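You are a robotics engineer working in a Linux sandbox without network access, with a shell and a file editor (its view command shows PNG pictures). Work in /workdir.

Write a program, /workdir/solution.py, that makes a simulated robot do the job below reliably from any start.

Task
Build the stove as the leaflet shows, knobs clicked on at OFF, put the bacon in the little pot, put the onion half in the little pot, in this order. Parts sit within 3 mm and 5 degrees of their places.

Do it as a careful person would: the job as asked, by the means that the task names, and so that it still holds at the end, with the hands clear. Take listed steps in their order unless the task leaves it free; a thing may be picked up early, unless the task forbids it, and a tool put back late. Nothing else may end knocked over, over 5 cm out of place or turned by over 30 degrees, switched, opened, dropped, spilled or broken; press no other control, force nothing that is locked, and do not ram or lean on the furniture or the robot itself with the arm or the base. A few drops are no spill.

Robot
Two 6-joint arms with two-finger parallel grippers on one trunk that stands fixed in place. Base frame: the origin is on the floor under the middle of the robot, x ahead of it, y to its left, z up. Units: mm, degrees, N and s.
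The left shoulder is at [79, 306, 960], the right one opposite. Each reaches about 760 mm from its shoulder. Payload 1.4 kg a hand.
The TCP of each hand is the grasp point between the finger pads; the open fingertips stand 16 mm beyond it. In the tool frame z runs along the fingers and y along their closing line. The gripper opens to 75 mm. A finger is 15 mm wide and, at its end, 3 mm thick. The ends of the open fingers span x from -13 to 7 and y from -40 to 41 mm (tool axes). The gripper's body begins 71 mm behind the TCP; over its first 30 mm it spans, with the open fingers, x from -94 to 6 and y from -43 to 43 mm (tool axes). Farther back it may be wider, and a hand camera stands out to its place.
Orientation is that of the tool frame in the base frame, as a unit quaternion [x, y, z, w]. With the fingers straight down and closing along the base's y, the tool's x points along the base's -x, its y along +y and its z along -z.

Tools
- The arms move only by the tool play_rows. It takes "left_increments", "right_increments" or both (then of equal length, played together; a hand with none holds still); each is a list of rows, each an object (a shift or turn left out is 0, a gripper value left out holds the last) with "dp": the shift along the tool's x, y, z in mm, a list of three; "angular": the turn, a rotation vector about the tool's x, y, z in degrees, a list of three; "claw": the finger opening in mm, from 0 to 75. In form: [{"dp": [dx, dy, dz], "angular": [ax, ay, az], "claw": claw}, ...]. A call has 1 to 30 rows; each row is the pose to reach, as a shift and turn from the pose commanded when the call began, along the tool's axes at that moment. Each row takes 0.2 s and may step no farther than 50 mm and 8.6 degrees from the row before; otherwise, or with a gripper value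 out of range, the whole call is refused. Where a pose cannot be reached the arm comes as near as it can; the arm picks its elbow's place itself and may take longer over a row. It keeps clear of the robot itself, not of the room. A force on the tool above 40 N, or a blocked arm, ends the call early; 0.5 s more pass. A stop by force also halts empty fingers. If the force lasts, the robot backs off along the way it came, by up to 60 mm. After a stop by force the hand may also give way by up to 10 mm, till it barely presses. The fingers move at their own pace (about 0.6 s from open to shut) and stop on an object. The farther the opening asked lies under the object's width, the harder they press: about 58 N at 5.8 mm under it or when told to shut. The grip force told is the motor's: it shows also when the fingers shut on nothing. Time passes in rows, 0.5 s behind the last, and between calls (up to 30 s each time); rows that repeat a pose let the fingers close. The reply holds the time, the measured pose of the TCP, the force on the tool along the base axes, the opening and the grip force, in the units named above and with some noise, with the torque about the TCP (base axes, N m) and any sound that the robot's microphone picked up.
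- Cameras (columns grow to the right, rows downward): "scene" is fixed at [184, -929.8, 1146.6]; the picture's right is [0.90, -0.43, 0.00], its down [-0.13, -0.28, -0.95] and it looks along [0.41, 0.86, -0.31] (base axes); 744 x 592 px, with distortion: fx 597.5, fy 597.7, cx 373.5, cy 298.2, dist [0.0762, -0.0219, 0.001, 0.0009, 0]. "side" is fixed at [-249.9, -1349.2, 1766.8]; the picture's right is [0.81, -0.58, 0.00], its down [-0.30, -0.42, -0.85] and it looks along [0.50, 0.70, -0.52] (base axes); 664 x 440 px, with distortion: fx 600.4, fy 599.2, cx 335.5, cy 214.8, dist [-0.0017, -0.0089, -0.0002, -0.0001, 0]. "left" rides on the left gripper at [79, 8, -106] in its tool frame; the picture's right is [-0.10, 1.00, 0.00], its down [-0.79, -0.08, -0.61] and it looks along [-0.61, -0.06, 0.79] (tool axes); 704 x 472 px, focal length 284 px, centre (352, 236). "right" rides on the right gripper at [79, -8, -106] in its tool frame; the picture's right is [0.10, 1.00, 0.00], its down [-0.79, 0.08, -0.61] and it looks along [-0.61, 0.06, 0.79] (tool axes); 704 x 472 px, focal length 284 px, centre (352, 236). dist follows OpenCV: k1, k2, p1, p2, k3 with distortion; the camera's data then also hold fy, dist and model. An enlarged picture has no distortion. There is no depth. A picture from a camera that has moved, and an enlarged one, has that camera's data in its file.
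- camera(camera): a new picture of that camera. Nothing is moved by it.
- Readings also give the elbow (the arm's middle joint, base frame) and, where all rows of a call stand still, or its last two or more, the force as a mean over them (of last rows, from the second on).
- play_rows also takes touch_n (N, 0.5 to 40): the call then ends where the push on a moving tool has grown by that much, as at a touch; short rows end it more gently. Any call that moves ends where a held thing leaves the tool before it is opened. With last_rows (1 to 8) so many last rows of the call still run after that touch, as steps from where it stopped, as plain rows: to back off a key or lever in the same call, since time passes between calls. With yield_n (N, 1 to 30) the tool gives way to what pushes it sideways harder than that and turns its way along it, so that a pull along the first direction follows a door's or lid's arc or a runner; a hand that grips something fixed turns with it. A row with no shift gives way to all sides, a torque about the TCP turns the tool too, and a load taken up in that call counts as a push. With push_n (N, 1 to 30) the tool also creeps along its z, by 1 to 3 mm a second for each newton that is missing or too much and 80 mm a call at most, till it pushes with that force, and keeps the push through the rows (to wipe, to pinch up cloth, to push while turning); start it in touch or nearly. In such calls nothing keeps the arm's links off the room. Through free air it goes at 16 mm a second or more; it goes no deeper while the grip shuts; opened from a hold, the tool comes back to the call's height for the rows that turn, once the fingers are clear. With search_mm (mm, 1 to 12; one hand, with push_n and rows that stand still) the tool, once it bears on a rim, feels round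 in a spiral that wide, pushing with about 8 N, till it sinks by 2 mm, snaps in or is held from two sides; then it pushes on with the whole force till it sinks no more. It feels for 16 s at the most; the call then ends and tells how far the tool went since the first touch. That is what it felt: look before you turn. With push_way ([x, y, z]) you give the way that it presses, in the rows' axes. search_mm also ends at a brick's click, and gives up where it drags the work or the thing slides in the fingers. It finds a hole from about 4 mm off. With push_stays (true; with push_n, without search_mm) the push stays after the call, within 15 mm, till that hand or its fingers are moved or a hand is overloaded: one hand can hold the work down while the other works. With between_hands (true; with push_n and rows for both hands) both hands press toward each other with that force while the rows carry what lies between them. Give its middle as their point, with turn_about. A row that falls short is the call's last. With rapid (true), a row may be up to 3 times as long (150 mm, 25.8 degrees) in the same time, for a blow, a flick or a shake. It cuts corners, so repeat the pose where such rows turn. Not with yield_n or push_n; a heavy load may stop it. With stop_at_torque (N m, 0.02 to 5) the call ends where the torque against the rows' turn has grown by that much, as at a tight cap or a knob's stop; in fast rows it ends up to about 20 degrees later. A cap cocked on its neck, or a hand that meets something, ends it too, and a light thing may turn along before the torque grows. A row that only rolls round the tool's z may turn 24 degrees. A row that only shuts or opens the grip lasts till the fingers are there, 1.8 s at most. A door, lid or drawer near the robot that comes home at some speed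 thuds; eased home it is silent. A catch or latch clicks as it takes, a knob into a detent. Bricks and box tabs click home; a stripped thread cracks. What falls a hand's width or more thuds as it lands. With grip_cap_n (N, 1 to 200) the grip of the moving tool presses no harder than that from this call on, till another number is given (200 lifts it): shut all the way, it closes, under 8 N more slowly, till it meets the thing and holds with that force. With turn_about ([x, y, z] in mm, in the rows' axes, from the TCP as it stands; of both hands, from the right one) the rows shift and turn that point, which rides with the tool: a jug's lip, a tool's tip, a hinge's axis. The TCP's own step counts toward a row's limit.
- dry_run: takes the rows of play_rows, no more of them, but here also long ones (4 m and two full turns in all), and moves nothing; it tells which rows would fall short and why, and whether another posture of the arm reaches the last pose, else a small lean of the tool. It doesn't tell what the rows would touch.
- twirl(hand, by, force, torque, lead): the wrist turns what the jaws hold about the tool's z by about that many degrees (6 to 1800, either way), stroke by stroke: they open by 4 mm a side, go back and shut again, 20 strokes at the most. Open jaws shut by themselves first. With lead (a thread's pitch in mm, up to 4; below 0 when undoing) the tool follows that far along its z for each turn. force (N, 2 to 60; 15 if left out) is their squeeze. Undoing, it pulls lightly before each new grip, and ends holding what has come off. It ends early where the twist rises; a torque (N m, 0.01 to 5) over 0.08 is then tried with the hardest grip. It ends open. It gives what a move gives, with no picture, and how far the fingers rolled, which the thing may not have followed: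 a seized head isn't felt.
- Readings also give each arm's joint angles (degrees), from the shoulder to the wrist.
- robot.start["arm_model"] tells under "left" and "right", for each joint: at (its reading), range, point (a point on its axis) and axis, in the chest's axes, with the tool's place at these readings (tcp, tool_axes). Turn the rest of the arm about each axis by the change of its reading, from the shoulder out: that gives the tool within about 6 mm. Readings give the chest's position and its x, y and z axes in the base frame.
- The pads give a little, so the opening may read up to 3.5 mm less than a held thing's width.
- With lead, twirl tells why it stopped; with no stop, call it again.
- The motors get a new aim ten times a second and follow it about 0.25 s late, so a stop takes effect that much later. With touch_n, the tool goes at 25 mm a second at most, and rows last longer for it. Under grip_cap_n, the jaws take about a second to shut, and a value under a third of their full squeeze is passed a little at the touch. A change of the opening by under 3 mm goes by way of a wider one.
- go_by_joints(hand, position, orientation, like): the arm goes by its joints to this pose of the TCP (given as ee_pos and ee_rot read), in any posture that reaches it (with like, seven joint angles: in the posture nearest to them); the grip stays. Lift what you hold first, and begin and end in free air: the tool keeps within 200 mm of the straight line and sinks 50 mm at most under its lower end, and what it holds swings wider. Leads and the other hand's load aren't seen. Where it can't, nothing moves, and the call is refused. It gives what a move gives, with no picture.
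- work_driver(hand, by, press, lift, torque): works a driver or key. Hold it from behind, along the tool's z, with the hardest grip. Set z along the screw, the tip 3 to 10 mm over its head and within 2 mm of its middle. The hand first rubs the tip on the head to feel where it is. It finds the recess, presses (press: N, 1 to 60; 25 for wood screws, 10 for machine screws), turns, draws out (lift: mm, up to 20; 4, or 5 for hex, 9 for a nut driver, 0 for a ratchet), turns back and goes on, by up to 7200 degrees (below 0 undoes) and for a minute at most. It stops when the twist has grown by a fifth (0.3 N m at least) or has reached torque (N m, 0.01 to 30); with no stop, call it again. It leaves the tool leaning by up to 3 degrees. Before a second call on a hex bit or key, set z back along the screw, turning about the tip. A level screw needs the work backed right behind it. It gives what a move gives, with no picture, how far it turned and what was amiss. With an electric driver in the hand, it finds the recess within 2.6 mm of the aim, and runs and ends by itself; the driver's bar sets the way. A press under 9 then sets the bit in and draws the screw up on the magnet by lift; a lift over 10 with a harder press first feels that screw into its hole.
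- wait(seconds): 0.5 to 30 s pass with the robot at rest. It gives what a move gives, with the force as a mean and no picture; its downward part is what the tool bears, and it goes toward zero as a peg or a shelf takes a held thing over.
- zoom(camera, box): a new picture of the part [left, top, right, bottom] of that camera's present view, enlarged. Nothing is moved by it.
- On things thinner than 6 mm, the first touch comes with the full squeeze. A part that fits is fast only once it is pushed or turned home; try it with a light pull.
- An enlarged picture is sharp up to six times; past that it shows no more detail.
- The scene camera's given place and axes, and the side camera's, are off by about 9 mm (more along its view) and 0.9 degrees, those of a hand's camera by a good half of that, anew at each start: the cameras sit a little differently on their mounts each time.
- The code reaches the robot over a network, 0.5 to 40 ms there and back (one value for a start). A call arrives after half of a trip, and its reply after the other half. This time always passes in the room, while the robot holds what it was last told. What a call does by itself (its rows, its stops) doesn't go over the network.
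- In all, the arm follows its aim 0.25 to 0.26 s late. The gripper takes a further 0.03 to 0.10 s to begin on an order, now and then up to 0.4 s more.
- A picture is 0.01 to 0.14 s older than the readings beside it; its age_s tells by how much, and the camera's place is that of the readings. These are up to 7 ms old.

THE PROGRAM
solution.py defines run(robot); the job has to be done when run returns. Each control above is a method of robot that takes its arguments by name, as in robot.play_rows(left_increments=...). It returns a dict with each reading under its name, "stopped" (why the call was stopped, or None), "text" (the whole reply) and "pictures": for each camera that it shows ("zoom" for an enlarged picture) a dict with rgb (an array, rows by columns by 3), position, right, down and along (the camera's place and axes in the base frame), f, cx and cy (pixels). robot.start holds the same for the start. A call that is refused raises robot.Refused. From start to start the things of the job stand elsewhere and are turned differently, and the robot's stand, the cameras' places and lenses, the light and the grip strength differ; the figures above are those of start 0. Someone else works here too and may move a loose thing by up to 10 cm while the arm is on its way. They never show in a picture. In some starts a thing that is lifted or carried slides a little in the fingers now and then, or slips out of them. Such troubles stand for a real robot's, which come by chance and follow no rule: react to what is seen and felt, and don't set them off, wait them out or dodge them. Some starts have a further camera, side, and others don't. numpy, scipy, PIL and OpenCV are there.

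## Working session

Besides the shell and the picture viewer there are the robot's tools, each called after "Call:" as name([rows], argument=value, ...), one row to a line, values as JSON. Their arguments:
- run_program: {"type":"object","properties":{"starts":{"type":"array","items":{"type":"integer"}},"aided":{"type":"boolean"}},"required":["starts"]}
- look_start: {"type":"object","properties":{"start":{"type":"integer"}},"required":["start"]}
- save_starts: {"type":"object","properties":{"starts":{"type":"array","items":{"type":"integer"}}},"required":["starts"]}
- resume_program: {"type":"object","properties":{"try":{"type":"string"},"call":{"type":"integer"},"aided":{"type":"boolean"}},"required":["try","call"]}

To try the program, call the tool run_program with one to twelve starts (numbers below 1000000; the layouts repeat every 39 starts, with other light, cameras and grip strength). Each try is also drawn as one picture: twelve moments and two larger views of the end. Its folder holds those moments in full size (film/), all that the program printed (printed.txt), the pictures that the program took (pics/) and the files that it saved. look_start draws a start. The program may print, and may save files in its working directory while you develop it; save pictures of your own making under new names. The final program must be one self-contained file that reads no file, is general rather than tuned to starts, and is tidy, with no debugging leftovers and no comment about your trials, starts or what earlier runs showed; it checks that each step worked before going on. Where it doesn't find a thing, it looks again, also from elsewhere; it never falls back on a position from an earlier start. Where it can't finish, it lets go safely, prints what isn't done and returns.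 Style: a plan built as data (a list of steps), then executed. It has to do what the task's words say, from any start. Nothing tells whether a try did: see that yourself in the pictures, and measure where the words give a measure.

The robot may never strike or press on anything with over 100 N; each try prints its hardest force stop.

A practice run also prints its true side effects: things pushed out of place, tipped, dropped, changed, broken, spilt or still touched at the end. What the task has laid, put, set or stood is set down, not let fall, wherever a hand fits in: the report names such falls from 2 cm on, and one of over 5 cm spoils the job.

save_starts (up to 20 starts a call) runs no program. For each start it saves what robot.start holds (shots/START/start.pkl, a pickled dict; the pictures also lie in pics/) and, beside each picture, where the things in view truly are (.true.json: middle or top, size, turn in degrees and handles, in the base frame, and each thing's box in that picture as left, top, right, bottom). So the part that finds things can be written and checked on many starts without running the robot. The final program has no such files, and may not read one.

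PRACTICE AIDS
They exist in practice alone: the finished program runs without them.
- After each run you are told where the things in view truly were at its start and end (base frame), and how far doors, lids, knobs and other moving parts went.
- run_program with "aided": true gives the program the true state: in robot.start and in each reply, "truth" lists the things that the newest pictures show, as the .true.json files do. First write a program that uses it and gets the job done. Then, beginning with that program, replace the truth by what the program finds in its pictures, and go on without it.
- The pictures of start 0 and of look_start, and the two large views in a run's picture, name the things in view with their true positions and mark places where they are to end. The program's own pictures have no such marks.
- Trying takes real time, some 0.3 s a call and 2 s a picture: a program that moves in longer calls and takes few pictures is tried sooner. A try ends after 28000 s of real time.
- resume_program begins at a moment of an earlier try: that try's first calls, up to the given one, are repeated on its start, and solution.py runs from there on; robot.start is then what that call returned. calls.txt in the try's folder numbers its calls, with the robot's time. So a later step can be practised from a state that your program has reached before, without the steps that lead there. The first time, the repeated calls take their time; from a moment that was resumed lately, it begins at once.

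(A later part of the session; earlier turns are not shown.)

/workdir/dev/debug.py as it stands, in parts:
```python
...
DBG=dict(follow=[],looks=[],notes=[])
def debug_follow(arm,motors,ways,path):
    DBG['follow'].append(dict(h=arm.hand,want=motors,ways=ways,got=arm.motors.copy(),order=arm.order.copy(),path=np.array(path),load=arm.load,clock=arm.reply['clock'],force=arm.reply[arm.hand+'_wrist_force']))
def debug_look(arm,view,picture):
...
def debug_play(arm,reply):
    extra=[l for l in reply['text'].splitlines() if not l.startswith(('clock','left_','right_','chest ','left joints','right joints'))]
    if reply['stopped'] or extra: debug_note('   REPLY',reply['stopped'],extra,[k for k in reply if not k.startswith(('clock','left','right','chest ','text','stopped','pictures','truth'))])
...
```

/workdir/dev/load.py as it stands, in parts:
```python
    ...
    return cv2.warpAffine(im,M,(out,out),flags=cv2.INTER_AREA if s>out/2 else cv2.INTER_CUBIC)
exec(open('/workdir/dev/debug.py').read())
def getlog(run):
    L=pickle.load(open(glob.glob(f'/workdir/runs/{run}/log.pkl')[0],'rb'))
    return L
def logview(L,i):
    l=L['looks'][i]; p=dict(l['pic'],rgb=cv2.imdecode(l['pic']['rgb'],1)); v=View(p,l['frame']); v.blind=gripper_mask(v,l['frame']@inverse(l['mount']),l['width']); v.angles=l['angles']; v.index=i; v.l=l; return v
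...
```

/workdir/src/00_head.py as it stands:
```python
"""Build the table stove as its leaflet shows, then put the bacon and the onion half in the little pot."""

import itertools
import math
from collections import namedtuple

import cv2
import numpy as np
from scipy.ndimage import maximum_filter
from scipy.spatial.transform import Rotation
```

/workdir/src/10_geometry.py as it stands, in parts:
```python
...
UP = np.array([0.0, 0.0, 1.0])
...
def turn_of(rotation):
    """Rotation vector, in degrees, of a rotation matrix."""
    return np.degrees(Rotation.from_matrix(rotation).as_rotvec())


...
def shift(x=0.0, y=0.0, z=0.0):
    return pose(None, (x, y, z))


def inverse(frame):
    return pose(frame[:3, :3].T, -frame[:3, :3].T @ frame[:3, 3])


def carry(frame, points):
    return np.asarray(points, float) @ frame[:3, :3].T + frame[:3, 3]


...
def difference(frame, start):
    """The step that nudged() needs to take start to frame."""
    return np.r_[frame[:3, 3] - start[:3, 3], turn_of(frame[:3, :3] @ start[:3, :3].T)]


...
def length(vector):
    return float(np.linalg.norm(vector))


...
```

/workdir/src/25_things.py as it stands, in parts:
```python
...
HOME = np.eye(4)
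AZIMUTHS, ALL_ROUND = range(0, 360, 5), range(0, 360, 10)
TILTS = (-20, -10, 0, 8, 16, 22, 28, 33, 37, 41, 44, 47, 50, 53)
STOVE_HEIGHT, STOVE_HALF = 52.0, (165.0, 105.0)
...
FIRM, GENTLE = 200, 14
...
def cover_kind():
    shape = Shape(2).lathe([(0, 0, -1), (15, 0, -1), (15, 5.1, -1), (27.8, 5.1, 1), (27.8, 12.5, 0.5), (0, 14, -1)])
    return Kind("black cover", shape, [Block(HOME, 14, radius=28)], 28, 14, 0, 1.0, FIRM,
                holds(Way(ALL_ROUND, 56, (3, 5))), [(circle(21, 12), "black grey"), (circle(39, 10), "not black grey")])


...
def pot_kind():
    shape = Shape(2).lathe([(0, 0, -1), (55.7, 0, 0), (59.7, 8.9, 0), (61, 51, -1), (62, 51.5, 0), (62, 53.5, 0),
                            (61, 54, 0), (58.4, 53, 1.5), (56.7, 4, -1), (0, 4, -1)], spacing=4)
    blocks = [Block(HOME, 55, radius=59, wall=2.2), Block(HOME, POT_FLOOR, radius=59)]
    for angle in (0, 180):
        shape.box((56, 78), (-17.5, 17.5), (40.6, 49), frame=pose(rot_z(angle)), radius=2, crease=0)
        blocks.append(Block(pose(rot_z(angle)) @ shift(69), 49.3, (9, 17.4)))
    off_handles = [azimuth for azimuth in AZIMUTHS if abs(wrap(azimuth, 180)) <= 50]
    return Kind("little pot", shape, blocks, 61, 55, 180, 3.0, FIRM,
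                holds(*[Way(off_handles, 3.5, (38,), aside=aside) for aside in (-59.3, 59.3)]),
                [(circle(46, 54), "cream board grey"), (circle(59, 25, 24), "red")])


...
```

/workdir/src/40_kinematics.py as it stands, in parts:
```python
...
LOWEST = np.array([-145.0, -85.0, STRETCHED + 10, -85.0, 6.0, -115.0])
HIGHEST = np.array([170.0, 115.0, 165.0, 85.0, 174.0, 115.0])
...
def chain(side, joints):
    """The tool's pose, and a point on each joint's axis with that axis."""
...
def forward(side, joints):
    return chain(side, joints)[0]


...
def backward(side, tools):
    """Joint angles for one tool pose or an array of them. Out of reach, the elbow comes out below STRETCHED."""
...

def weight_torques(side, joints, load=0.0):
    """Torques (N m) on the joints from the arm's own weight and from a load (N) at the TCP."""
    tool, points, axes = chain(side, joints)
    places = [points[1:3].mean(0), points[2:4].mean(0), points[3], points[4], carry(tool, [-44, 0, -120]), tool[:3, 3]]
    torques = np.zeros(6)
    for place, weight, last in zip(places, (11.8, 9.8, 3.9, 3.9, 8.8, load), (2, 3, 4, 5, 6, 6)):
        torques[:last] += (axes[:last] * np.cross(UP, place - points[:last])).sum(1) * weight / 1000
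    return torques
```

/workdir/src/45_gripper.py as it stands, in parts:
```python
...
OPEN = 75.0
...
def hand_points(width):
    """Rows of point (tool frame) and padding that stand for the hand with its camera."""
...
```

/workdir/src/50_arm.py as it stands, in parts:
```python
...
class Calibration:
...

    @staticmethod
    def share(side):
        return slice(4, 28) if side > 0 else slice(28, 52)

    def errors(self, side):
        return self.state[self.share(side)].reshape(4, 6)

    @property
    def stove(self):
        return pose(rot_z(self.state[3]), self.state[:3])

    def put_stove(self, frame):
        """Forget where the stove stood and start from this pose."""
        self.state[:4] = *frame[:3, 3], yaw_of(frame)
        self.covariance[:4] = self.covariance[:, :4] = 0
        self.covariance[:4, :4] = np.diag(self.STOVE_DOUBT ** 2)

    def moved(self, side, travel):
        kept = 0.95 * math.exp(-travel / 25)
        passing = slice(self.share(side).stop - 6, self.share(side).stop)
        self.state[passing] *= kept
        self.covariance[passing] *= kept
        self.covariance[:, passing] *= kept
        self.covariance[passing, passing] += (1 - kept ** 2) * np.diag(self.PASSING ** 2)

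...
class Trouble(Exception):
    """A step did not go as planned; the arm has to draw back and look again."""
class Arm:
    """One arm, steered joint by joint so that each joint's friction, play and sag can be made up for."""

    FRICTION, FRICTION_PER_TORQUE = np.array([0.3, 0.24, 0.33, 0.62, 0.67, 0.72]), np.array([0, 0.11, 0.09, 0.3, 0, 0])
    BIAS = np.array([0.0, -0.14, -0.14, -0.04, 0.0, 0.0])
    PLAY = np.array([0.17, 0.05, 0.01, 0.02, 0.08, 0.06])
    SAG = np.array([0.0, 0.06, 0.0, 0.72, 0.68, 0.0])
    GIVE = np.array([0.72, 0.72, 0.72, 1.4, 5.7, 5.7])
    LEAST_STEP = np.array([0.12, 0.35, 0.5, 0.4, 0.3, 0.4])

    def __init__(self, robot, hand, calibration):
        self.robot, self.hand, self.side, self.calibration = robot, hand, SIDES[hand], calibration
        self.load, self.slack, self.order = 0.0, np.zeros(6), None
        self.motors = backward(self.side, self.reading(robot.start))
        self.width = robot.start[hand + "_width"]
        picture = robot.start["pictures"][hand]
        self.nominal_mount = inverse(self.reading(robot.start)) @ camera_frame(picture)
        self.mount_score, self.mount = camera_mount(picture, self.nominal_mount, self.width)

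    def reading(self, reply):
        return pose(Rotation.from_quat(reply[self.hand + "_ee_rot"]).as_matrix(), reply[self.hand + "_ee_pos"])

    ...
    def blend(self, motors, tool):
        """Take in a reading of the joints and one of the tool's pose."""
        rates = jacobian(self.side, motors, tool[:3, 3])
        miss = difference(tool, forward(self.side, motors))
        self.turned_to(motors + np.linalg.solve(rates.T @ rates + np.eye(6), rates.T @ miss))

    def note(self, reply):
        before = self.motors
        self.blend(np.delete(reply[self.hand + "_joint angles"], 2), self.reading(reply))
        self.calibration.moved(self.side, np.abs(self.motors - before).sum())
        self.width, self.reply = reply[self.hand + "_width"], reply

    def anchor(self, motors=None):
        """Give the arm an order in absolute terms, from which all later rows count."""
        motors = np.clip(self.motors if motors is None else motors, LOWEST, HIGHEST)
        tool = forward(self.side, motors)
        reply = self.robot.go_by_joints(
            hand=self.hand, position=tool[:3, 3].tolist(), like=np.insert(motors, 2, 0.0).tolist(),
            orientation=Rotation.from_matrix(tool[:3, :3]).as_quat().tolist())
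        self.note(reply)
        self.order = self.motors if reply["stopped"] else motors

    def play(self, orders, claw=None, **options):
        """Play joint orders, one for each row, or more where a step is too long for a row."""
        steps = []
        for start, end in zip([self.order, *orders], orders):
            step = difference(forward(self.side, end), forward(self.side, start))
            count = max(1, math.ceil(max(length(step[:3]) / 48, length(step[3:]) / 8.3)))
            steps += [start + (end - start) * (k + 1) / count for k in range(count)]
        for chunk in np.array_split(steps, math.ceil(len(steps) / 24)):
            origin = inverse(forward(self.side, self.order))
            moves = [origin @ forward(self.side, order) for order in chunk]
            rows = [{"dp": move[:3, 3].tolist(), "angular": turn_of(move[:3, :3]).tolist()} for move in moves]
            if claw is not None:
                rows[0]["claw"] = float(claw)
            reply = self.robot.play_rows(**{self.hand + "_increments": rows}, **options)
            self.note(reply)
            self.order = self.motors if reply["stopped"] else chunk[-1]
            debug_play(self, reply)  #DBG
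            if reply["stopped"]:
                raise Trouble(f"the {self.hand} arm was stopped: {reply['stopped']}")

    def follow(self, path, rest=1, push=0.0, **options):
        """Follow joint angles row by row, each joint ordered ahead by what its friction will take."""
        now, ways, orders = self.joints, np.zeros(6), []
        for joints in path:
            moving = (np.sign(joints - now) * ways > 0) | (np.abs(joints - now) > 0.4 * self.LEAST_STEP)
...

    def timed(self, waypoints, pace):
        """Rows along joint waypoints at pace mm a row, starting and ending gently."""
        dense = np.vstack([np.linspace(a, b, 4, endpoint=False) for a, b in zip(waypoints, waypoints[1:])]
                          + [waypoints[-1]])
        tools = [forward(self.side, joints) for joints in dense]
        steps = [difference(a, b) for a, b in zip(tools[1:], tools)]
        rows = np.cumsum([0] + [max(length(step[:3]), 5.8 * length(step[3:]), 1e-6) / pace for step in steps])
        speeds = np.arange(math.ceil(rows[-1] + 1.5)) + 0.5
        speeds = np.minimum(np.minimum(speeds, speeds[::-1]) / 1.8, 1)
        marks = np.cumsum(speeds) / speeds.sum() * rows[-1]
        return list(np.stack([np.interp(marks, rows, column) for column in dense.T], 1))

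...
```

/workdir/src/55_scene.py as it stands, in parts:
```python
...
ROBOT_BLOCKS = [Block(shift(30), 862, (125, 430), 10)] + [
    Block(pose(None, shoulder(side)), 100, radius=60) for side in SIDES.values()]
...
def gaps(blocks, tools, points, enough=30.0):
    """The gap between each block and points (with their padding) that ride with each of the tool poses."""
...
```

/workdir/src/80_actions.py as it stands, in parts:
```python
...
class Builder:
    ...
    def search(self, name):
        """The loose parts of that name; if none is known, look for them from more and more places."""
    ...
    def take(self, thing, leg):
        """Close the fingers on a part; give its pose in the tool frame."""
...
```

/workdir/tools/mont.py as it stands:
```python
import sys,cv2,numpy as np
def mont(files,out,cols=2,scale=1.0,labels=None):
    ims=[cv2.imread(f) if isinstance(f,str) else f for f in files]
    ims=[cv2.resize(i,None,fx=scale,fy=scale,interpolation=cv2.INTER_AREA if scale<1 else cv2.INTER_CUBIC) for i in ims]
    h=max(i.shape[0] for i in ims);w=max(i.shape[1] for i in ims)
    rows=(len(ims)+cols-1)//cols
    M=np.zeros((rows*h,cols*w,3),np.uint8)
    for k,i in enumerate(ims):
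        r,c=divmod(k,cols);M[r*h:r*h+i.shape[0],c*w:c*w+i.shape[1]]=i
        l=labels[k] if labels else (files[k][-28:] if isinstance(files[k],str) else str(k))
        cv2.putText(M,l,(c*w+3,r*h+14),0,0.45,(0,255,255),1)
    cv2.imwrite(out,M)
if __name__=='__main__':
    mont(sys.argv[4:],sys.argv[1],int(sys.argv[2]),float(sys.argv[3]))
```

```bash
cd /workdir && grep -v "stove 0\|leg \|candidate" runs/015_start9/dbg.txt | cut -c1-130 | sed 's/  */ /g' | awk '/STEP put a black cover on the right|STEP put the little|STEP put a pan support round the left|STEP click the right|STEP put the bacon/{p=1;print;next} /STEP/{p=0} p' | head -90
```

```text
STEP click the right knob on at OFF 105.44
 inspect #15 knob 0.79 225 [ 3.07 -0.56 -2.21 0.74 0.27 -0.87] lean 0.22 z 742.79
 take miss [ 0.11 -0.44 -0.13 -0.06 -0.14 0.39]
 gripped 30.80 32 52.20 [ 0.42 -0.22 -0.23 0.11 -0.26 0.46]
 in hand #16 knob 0.67 180 [ 0.34 -0.22 -0.17 0.15 0.1 -0.06] lean 0.08 z 834.77
 line up [0. 0.98 0. 0.04 0.34 0. ]
 line up [0. 0.98 0. 0.05 0.26 0. ]
 line up [0. 0.99 0. 0.05 0.26 0. ]
 line up [0. 0.99 0. 0.05 0.26 0. ]
 lowered [ 0.01 1.24 0.18 -0.05 -0.01 -0.1 ] (-0.10 -0.40 3.50)
 push 4 [-0.13 1.34 -0.11 -0.03 0.04 -0.1 ] (-0.90 -1.00 2.30)
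 REPLY None (heard: snap) (heard)
 push 8 [-0.83 1.84 -1.74 0.16 0.25 -0.14] (0.10 0.20 7.60)
 push 12 [-1.89 1.7 -3.13 0.13 0.57 -0.13] (-1.10 -1.50 9.50)
 push 16 [-1.98 1.91 -3.67 0.18 0.61 -0.14] (0.60 1.60 10.80)
 push 20 [-2.6 1.26 -4.87 0.22 0.64 -0.14] (2.70 2.90 15.90)
 push 24 [-2.8 1.27 -5.94 0.09 0.81 -0.3 ] (-2.70 -3.50 19.50)
 check #17 knob 0.60 225 [ 0.25 -0.84 -1.08 -0.71 -1.06 -1.17] lean 1.27 z 798.51
STEP put a black cover on the right ring 318.22
 inspect #34 black cover 0.80 127 [-1.13 0.55 -0.81 -1.21 0.03 0.01] lean 0.62 z 752.34
 take miss [ 0.52 4.27 -0.8 0.11 0.3 0.28]
 take miss [-1.32 1.07 -1. -0.81 0.72 -0.09]
 gripped 54.70 56 52.10 [-0.27 0.94 0.49 -0.92 0.57 -0.16]
 in hand #35 black cover 0.70 92 [-2.52 0.29 -0.36 -0.38 -0.41 0.34] lean 0.92 z 843.96
 line up [ 0. 0.32 0. -0.31 0.05 0. ]
 line up [0. 0.32 0. 0.18 0.03 0. ]
 lowered [-0.11 -0.09 -0.01 -0.11 0.26 0.65] (-3.50 -2.70 1.10)
 check #36 black cover 0.75 128 [ 0.82 -0.55 0.48 -0.51 0.49 0. ] lean 0.71 z 820.47
STEP put a pan support round the left burner 347.81
 inspect #37 pan support 0.65 379 [-0.19 1.21 3.39 0.04 -0.74 0.02] lean 5.46 z 755.23
 take miss [-1.04 -0.22 -6.44 -0.31 0.02 0.07]
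 take miss [-0.48 0.22 -5.34 -0.21 -0.14 0.07]
 take miss [-0.1 0.25 -4.8 -0.2 -0.27 0.06]
 gripped 7.00 6.40 52.20 [ 0.05 0.31 -4.19 -0.15 -0.35 0.06]
 in hand #38 pan support 0.70 278 [ 3.53 0.03 2.46 0.58 3.26 -0.09] lean 4.31 z 811.64
 line up [ 0. -0.13 0. -0.34 -0.21 0. ]
 line up [ 0. -0.19 0. 0.22 -0.22 0. ]
 line up [ 0. -0.23 0. 0.18 -0.19 0. ]
 lowered [-0.34 0.79 1.96 0.35 -0.57 -0.1 ] (-2.20 0.10 2.80)
 lowered [-0.33 0.79 1.53 0.35 -0.56 -0.1 ] (-1.20 0.00 4.10)
 check #39 pan support 0.68 368 [-0.42 -0. 2.13 0.42 -0.25 -0.13] lean 0.48 z 798.78
STEP put the little pot on the right support 433.37
 inspect #43 little pot 0.57 300 [-1.72 1.44 1.93 -0.44 -0.24 -0.94] lean 0.27 z 756.28
 take miss [ 2.05 3.01 -0.86 0.62 0.08 0.26]
 take miss [-0.96 1.54 -1.83 0.12 0.88 0.08]
 take miss [-0.88 1.39 -1.73 0.08 0.86 0.05]
 gripped 4.90 3.50 52.40 [ 0.77 0.83 -1.29 -0.57 0.32 0.44]
 in hand #44 little pot 0.62 252 [ 0.88 1.48 2.52 -0.89 -0.28 2.79] lean 5.49 z 852.58
 line up [ 0. 1.16 0. -2.75 2.22 0. ]
 line up [ 0. 1.11 0. -2.6 2.02 0. ]
 line up [ 0. 1.09 0. -2.59 1.93 0. ]
 line up [ 0. 1.11 0. -2.55 1.95 0. ]
 lowered [-12.78 -1.53 1.04 0.41 2.35 0.17] (-4.70 -3.00 -1.50)
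 check #45 little pot 0.43 296 [-0.83 10.01 2.34 1.16 0.42 -1.14] lean 1.23 z 848.20
STEP put the bacon in the little pot 486.96
 inspect #46 bacon 0.67 204 [ 2.85 -2.68 -3.37 0.63 1.75 -0.41] lean 0.83 z 749.84
 take miss [ 0.2 -0.85 -5.46 -0. -0.17 -0.28]
 take miss [ 0.46 -1.36 -3.96 -0.15 -0.27 -0.32]
 take miss [ 0.46 -1.36 -3.87 -0.15 -0.27 -0.32]
 gripped 36.40 38.00 8.90 [ 0.37 -1.18 -3.27 -0.14 -0.26 -0.32]
 in hand #47 bacon 0.79 110 [-3.17 -0.17 -0.97 -0.31 -0.2 -0.69] lean 0.43 z 920.25
 line up [ 0. 2.6 0. -0.25 -0.51 0. ]
 line up [ 0. 2.34 0. 0.59 -0.21 0. ]
 line up [ 0. 2.09 0. -0.11 -0.21 0. ]
 line up [ 0. 2.07 0. -0.15 -0.19 0. ]
 lowered [-1.15 1.68 -2.34 -0.74 -0.88 -0.19] (-1.50 0.10 4.80)
 check #48 bacon 0.35 193 [ 0.77 -0.56 -1.61 0.74 5.07 0.04] lean 5.12 z 848.24
```

```bash
cd /workdir && export OMP_NUM_THREADS=1 && python - <<'EOF' | cut -c1-170 | head -40
exec(open('/workdir/dev/load.py').read())
import re
D=pickle.load(open('/workdir/runs/016_start0/dry.pkl','rb'))
n=0
for s,Ts,t in D:
    m=re.search(r'\(row (\d+): ([^;]*); short by ([\d.]+) mm and ([\d.]+)',t)
    if m and 'body' not in m.group(2):
        i=int(m.group(1))-1
        if i>0 or n<6: print(s,i,m.group(2)[:24],m.group(3),backward(s,Ts[i]).round())
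        n+=i==0
print(n)
S=pickle.load(open('/workdir/shots/0/start.pkl','rb'))
print([ (j.get('range')) for j in S['arm_model']['left']['joints']] if 'joints' in S['arm_model']['left'] else S['arm_model']['left'])
L=getlog('015_start9')
for nme,kw,r in L['calls']:
    if 'at its end' in r['text']: print([l for l in r['text'].splitlines() if 'end' in l], r['left_joint angles'])
hp=hand_points(OPEN); G=[]
for s,Ts,t in D:
    m=re.search(r'\(row (\d+): ([^;]*); short by ([\d.]+) mm and ([\d.]+)',t)
    if m and 'body' in m.group(2) and int(m.group(1))>2:
        T=shift(x=min(float(m.group(3)),10))@Ts[int(m.group(1))-1]; g=gaps(ROBOT_BLOCKS,T[None],hp,enough=200.)[:,0]
        if g.min()>6: print(s,T[:3,3].round(),g.round(),backward(s,T).round(),'cam',carry(T,[87,0,-111]).round())
EOF
```

```text
1 0 joint 4 at its end (1 is 116.0 [ 43.  69.   8. 110.  80.  38.]
1 0 joint 4 at its end (1 is 11.0 [50. 53. 40. 90. 90.  0.]
1 0 joint 4 at its end (1 is 23.0 [-38.  49.  48.  92.  87.  15.]
1 0 joint 4 at its end (1 is 70.0 [ 64.  67. -16.  93.  95.  38.]
1 0 the arm can't take that  39.0 [ 68.  71.  -5.  63. 129.  45.]
1 0 joint 4 at its end (1 is 29.0 [-47.  46.  55.  92.  88.   9.]
61
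{'at': [-17.74, 6.93, 0.0, 97.07, 76.31, 90.17, -17.15], 'range': [[-148.0, 173.0], [-88.0, 118.0], [0.0, 0.0], [2.0, 175.0], [-88.0, 88.0], [2.0, 178.0], [-118.0, 118.0]
1 [256. 218. 900.] [ 58.   7. 200.] [ 22. -26. 144.  37.  88.  -3.] cam [142. 273. 962.]
1 [130. 421. 897.] [ 18.  10. 200.] [-38. -30. 146.  66. 123.  93.] cam [216. 319. 943.]
1 [190. 308. 917.] [ 38.   9. 200.] [-11. -32. 141.  72.  70. -93.] cam [175. 427. 991.]
1 [124. 186. 896.] [ 18.  18. 200.] [ 67. -29. 144.  60.  85. -45.] cam [162. 280. 995.]
1 [285. 277. 908.] [ 51.   9. 200.] [  7. -40. 155.  24.  91.   2.] cam [146. 288. 932.]
1 [245. 166. 944.] [ 66.  10. 200.] [ 34. -44. 149.  30.  87.  -3.] cam [135. 253. 959.]
-1 [ 160. -213.  898.] [ 19. 200.  10.] [ 38. -32. 145.  61. 101.  62.] cam [  61. -168.  988.]
-1 [ 194. -315.  886.] [  7. 200.  11.] [ -5. -31. 147.  58.  78. -66.] cam [ 141. -413.  973.]
-1 [ 160. -383.  914.] [ 35. 200.   7.] [-35. -33. 142.  71. 109.  88.] cam [ 224. -284.  991.]
```

```bash
cd /workdir && grep -h "stove 0" runs/015_start9/dbg.txt | cut -c1-80 | awk '{print $2"/"int($3)}' | tr '\n' ' '; echo; python - <<'EOF'
import re
def sub(path, old, new, count=1):
    t=open(path).read()
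    assert t.count(old)>=1, (path, old[:60])
    open(path,'w').write(t.replace(old,new) if count==0 else t.replace(old,new,count))
# kinematics
sub('src/40_kinematics.py', open('src/40_kinematics.py').read()[open('src/40_kinematics.py').read().index('def weight_torques'):], '''def weight_torques(side, joints):
    """Torques (N m) on the joints from the arm's own weight."""
    tool, points, axes = chain(side, joints)
    places = [points[1:3].mean(0), points[2:4].mean(0), points[3], points[4], carry(tool, [-44, 0, -120])]
    torques = np.zeros(6)
    for place, weight, last in zip(places, (11.8, 9.8, 3.9, 3.9, 8.8), (2, 3, 4, 5, 6)):
        torques[:last] += (axes[:last] * np.cross(UP, place - points[:last])).sum(1) * weight / 1000
    return torques


def load_torques(side, joints, point):
    """Torques (N m) on the joints from each newton that hangs at a point of the tool."""
    tool, points, axes = chain(side, joints)
    return (axes * np.cross(UP, carry(tool, point) - points)).sum(1) / 1000


''')
sub('src/00_head.py','import math\n','import math\nimport re\n')
t=open('src/50_arm.py').read()
t=t.replace('GIVE = np.array([0.72, 0.72, 0.72, 1.4, 5.7, 5.7])','GIVE = np.array([0.72, 0.72, 0.72, 5.7, 5.7, 5.7])')
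t=t.replace('''        self.load, self.slack, self.order = 0.0, np.zeros(6), None
        self.motors = backward(self.side, self.reading(robot.start))
''','''        self.held, self.grip, self.heard, self.shunned = None, HOME, "", []
        self.slack, self.trim = np.zeros(6), np.zeros(6)
        self.order = self.motors = backward(self.side, self.reading(robot.start))
''')
t=t.replace('''    @property
    def angles(self):
        return self.motors + self.slack + self.SAG * weight_torques(self.side, self.motors, self.load)
''','''    def burden(self, joints, push=0.0):
        """Torques from the held part's weight, and from pushing it down with so many newtons."""
        weight = self.held.kind.weight if self.held else 0.0
        return (weight - push) * load_torques(self.side, joints, self.grip[:3, 3])

    @property
    def angles(self):
        return self.motors + self.slack + self.SAG * (weight_torques(self.side, self.motors) + self.burden(self.motors))
''')
a=t.index('    def note(self, reply):'); b=t.index('    def timed(')
t=t[:a]+'''    def note(self, reply):
        before = self.motors
        self.blend(np.delete(reply[self.hand + "_joint angles"], 2), self.reading(reply))
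        self.calibration.moved(self.side, np.abs(self.motors - before).sum())
        self.width = reply[self.hand + "_width"]
        self.heard += str(reply.get("heard", ""))
        self.reply = reply  #DBG

    def anchor(self, motors):
        """Give the arm an order in absolute terms, from which all later rows count."""
        motors = np.clip(motors, LOWEST, HIGHEST)
        tool = forward(self.side, motors)
        reply = self.robot.go_by_joints(
            hand=self.hand, position=tool[:3, 3].tolist(), like=np.insert(motors, 2, 0.0).tolist(),
            orientation=Rotation.from_matrix(tool[:3, :3]).as_quat().tolist())
        self.note(reply)
        self.order = self.motors if reply["stopped"] else motors

    def rows_between(self, start, end):
        """The joint orders after start up to end, in steps that a row can take."""
        step = difference(forward(self.side, end), forward(self.side, start))
        if length(step[:3]) < 49.5 and length(step[3:]) < 8.5:
            return [end]
        middle = (start + end) / 2
        return self.rows_between(start, middle) + self.rows_between(middle, end)

    def play(self, orders, claw=None, **options):
        """Play joint orders, one for each row."""
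        steps = [step for start, end in zip([self.order, *orders], orders) for step in self.rows_between(start, end)]
        for chunk in np.array_split(steps, math.ceil(len(steps) / 30)):
            origin = inverse(forward(self.side, self.order))
            moves = [origin @ forward(self.side, order) for order in chunk]
            rows = [{"dp": move[:3, 3].tolist(), "angular": turn_of(move[:3, :3]).tolist()} for move in moves]
            if claw is not None:
                rows[0]["claw"] = float(claw)
            reply = self.robot.play_rows(**{self.hand + "_increments": rows}, **options)
            self.note(reply)
            debug_play(self, reply)  #DBG
            fell_short = re.search(rf"as far as the arm can: row [\\d, ]*\\b{len(rows)} \\(", reply["text"])
            self.order = self.motors if reply["stopped"] or fell_short else chunk[-1]
            if reply["stopped"] or fell_short:
                raise Trouble(f"the {self.hand} arm did not get there: {reply['stopped'] or 'out of reach'}")

    def follow(self, path, rest=1, push=0.0, **options):
        """Follow joint angles row by row, each joint ordered ahead by what its friction will take."""
        now, ways, orders = self.joints, np.zeros(6), []
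        for joints in path:
            moving = (np.sign(joints - now) * ways > 0) | (np.abs(joints - now) > 0.4 * self.LEAST_STEP)
            ways, now = np.where(moving, np.sign(joints - now), ways), np.where(moving, joints, now)
            torques = weight_torques(self.side, now) + self.burden(now)
            motors = now - self.offsets - self.SAG * torques + np.where(ways, ways * self.PLAY, -self.slack)
            friction = self.FRICTION + self.FRICTION_PER_TORQUE * np.abs(torques)
            orders.append(motors + ways * friction + self.BIAS + self.trim - self.GIVE * self.burden(now, push))
        self.play(orders + orders[-1:] * rest, **options)
        self.slack = np.where(ways, -ways * self.PLAY, self.slack)
        self.calibration.moved(self.side, np.abs(np.diff(path, axis=0)).sum())
        debug_follow(self, motors, ways, path, push)  #DBG

    def correct(self, joints):
        """Make a small move in free air; what the joints stay behind is added to the next orders."""
        asked = np.abs(joints - self.joints) > 0.4 * self.LEAST_STEP
        self.follow([joints])
        behind = np.clip((joints - self.joints) * asked, -2, 2)
        self.trim = self.trim + 0.8 * (behind - np.clip(behind, -0.12, 0.12))

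'''+t[b:]
open('src/50_arm.py','w').write(t)
sub('dev/debug.py',"def debug_follow(arm,motors,ways,path):","def debug_follow(arm,motors,ways,path,push):")
sub('dev/debug.py',"load=arm.load,","held=arm.held.kind.name if arm.held else None,grip=arm.grip,push=push,trim=arm.trim.copy(),")
sub('src/25_things.py','(15, 0, -1), (15, 5.1, -1)','(15, 0, 0), (15, 5.1, -1)')
sub('src/25_things.py','TILTS = (-20, -10, 0,','TILTS = (-27, -19, -10, 0,')
sub('src/25_things.py','61, 55, 180, 3.0, FIRM','61, 55, 180, 5.5, FIRM')
EOF
grep -n "self.FAR\|FAR" src/55_scene.py | head -3
```

```text
0.70/702 0.74/550 0.73/244 0.69/585 0.73/447 0.78/736 0.70/679 0.72/137 0.90/82 0.81/398 0.69/389 0.69/535 0.73/320 0.74/329 0.73/396 0.70/521 0.72/302 0.76/414 0.66/338 0.66/451 0.73/196 0.66/245 0.68/304 0.69/344 0.74/308 0.88/285 0.80/182 0.80/230 0.78/159 0.76/186 0.66/103 0.78/86 0.00/0 0.00/0 0.68/114 0.66/106 
6:FAR = (3000.0, 3000.0)
76:            Block(HOME, self.table, FAR),
77:            Block(pose(rot_y(-63), (high[0] + 25, 0, self.table)), 0, FAR),
```

```bash
cd /workdir && export OMP_NUM_THREADS=1 && python - <<'EOF'
exec(open('/workdir/dev/load.py').read())
L=getlog('015_start9')
ims=[logview(L,i).rgb[...,::-1] for i in (41,42,44,45,47,48)]
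cv2.imwrite('view/f.png',cv2.resize(np.vstack([np.hstack(ims[:2]),np.hstack(ims[2:4]),np.hstack(ims[4:])]),None,fx=.8,fy=.8,interpolation=cv2.INTER_AREA))
EOF
```

```text
(no output)
```

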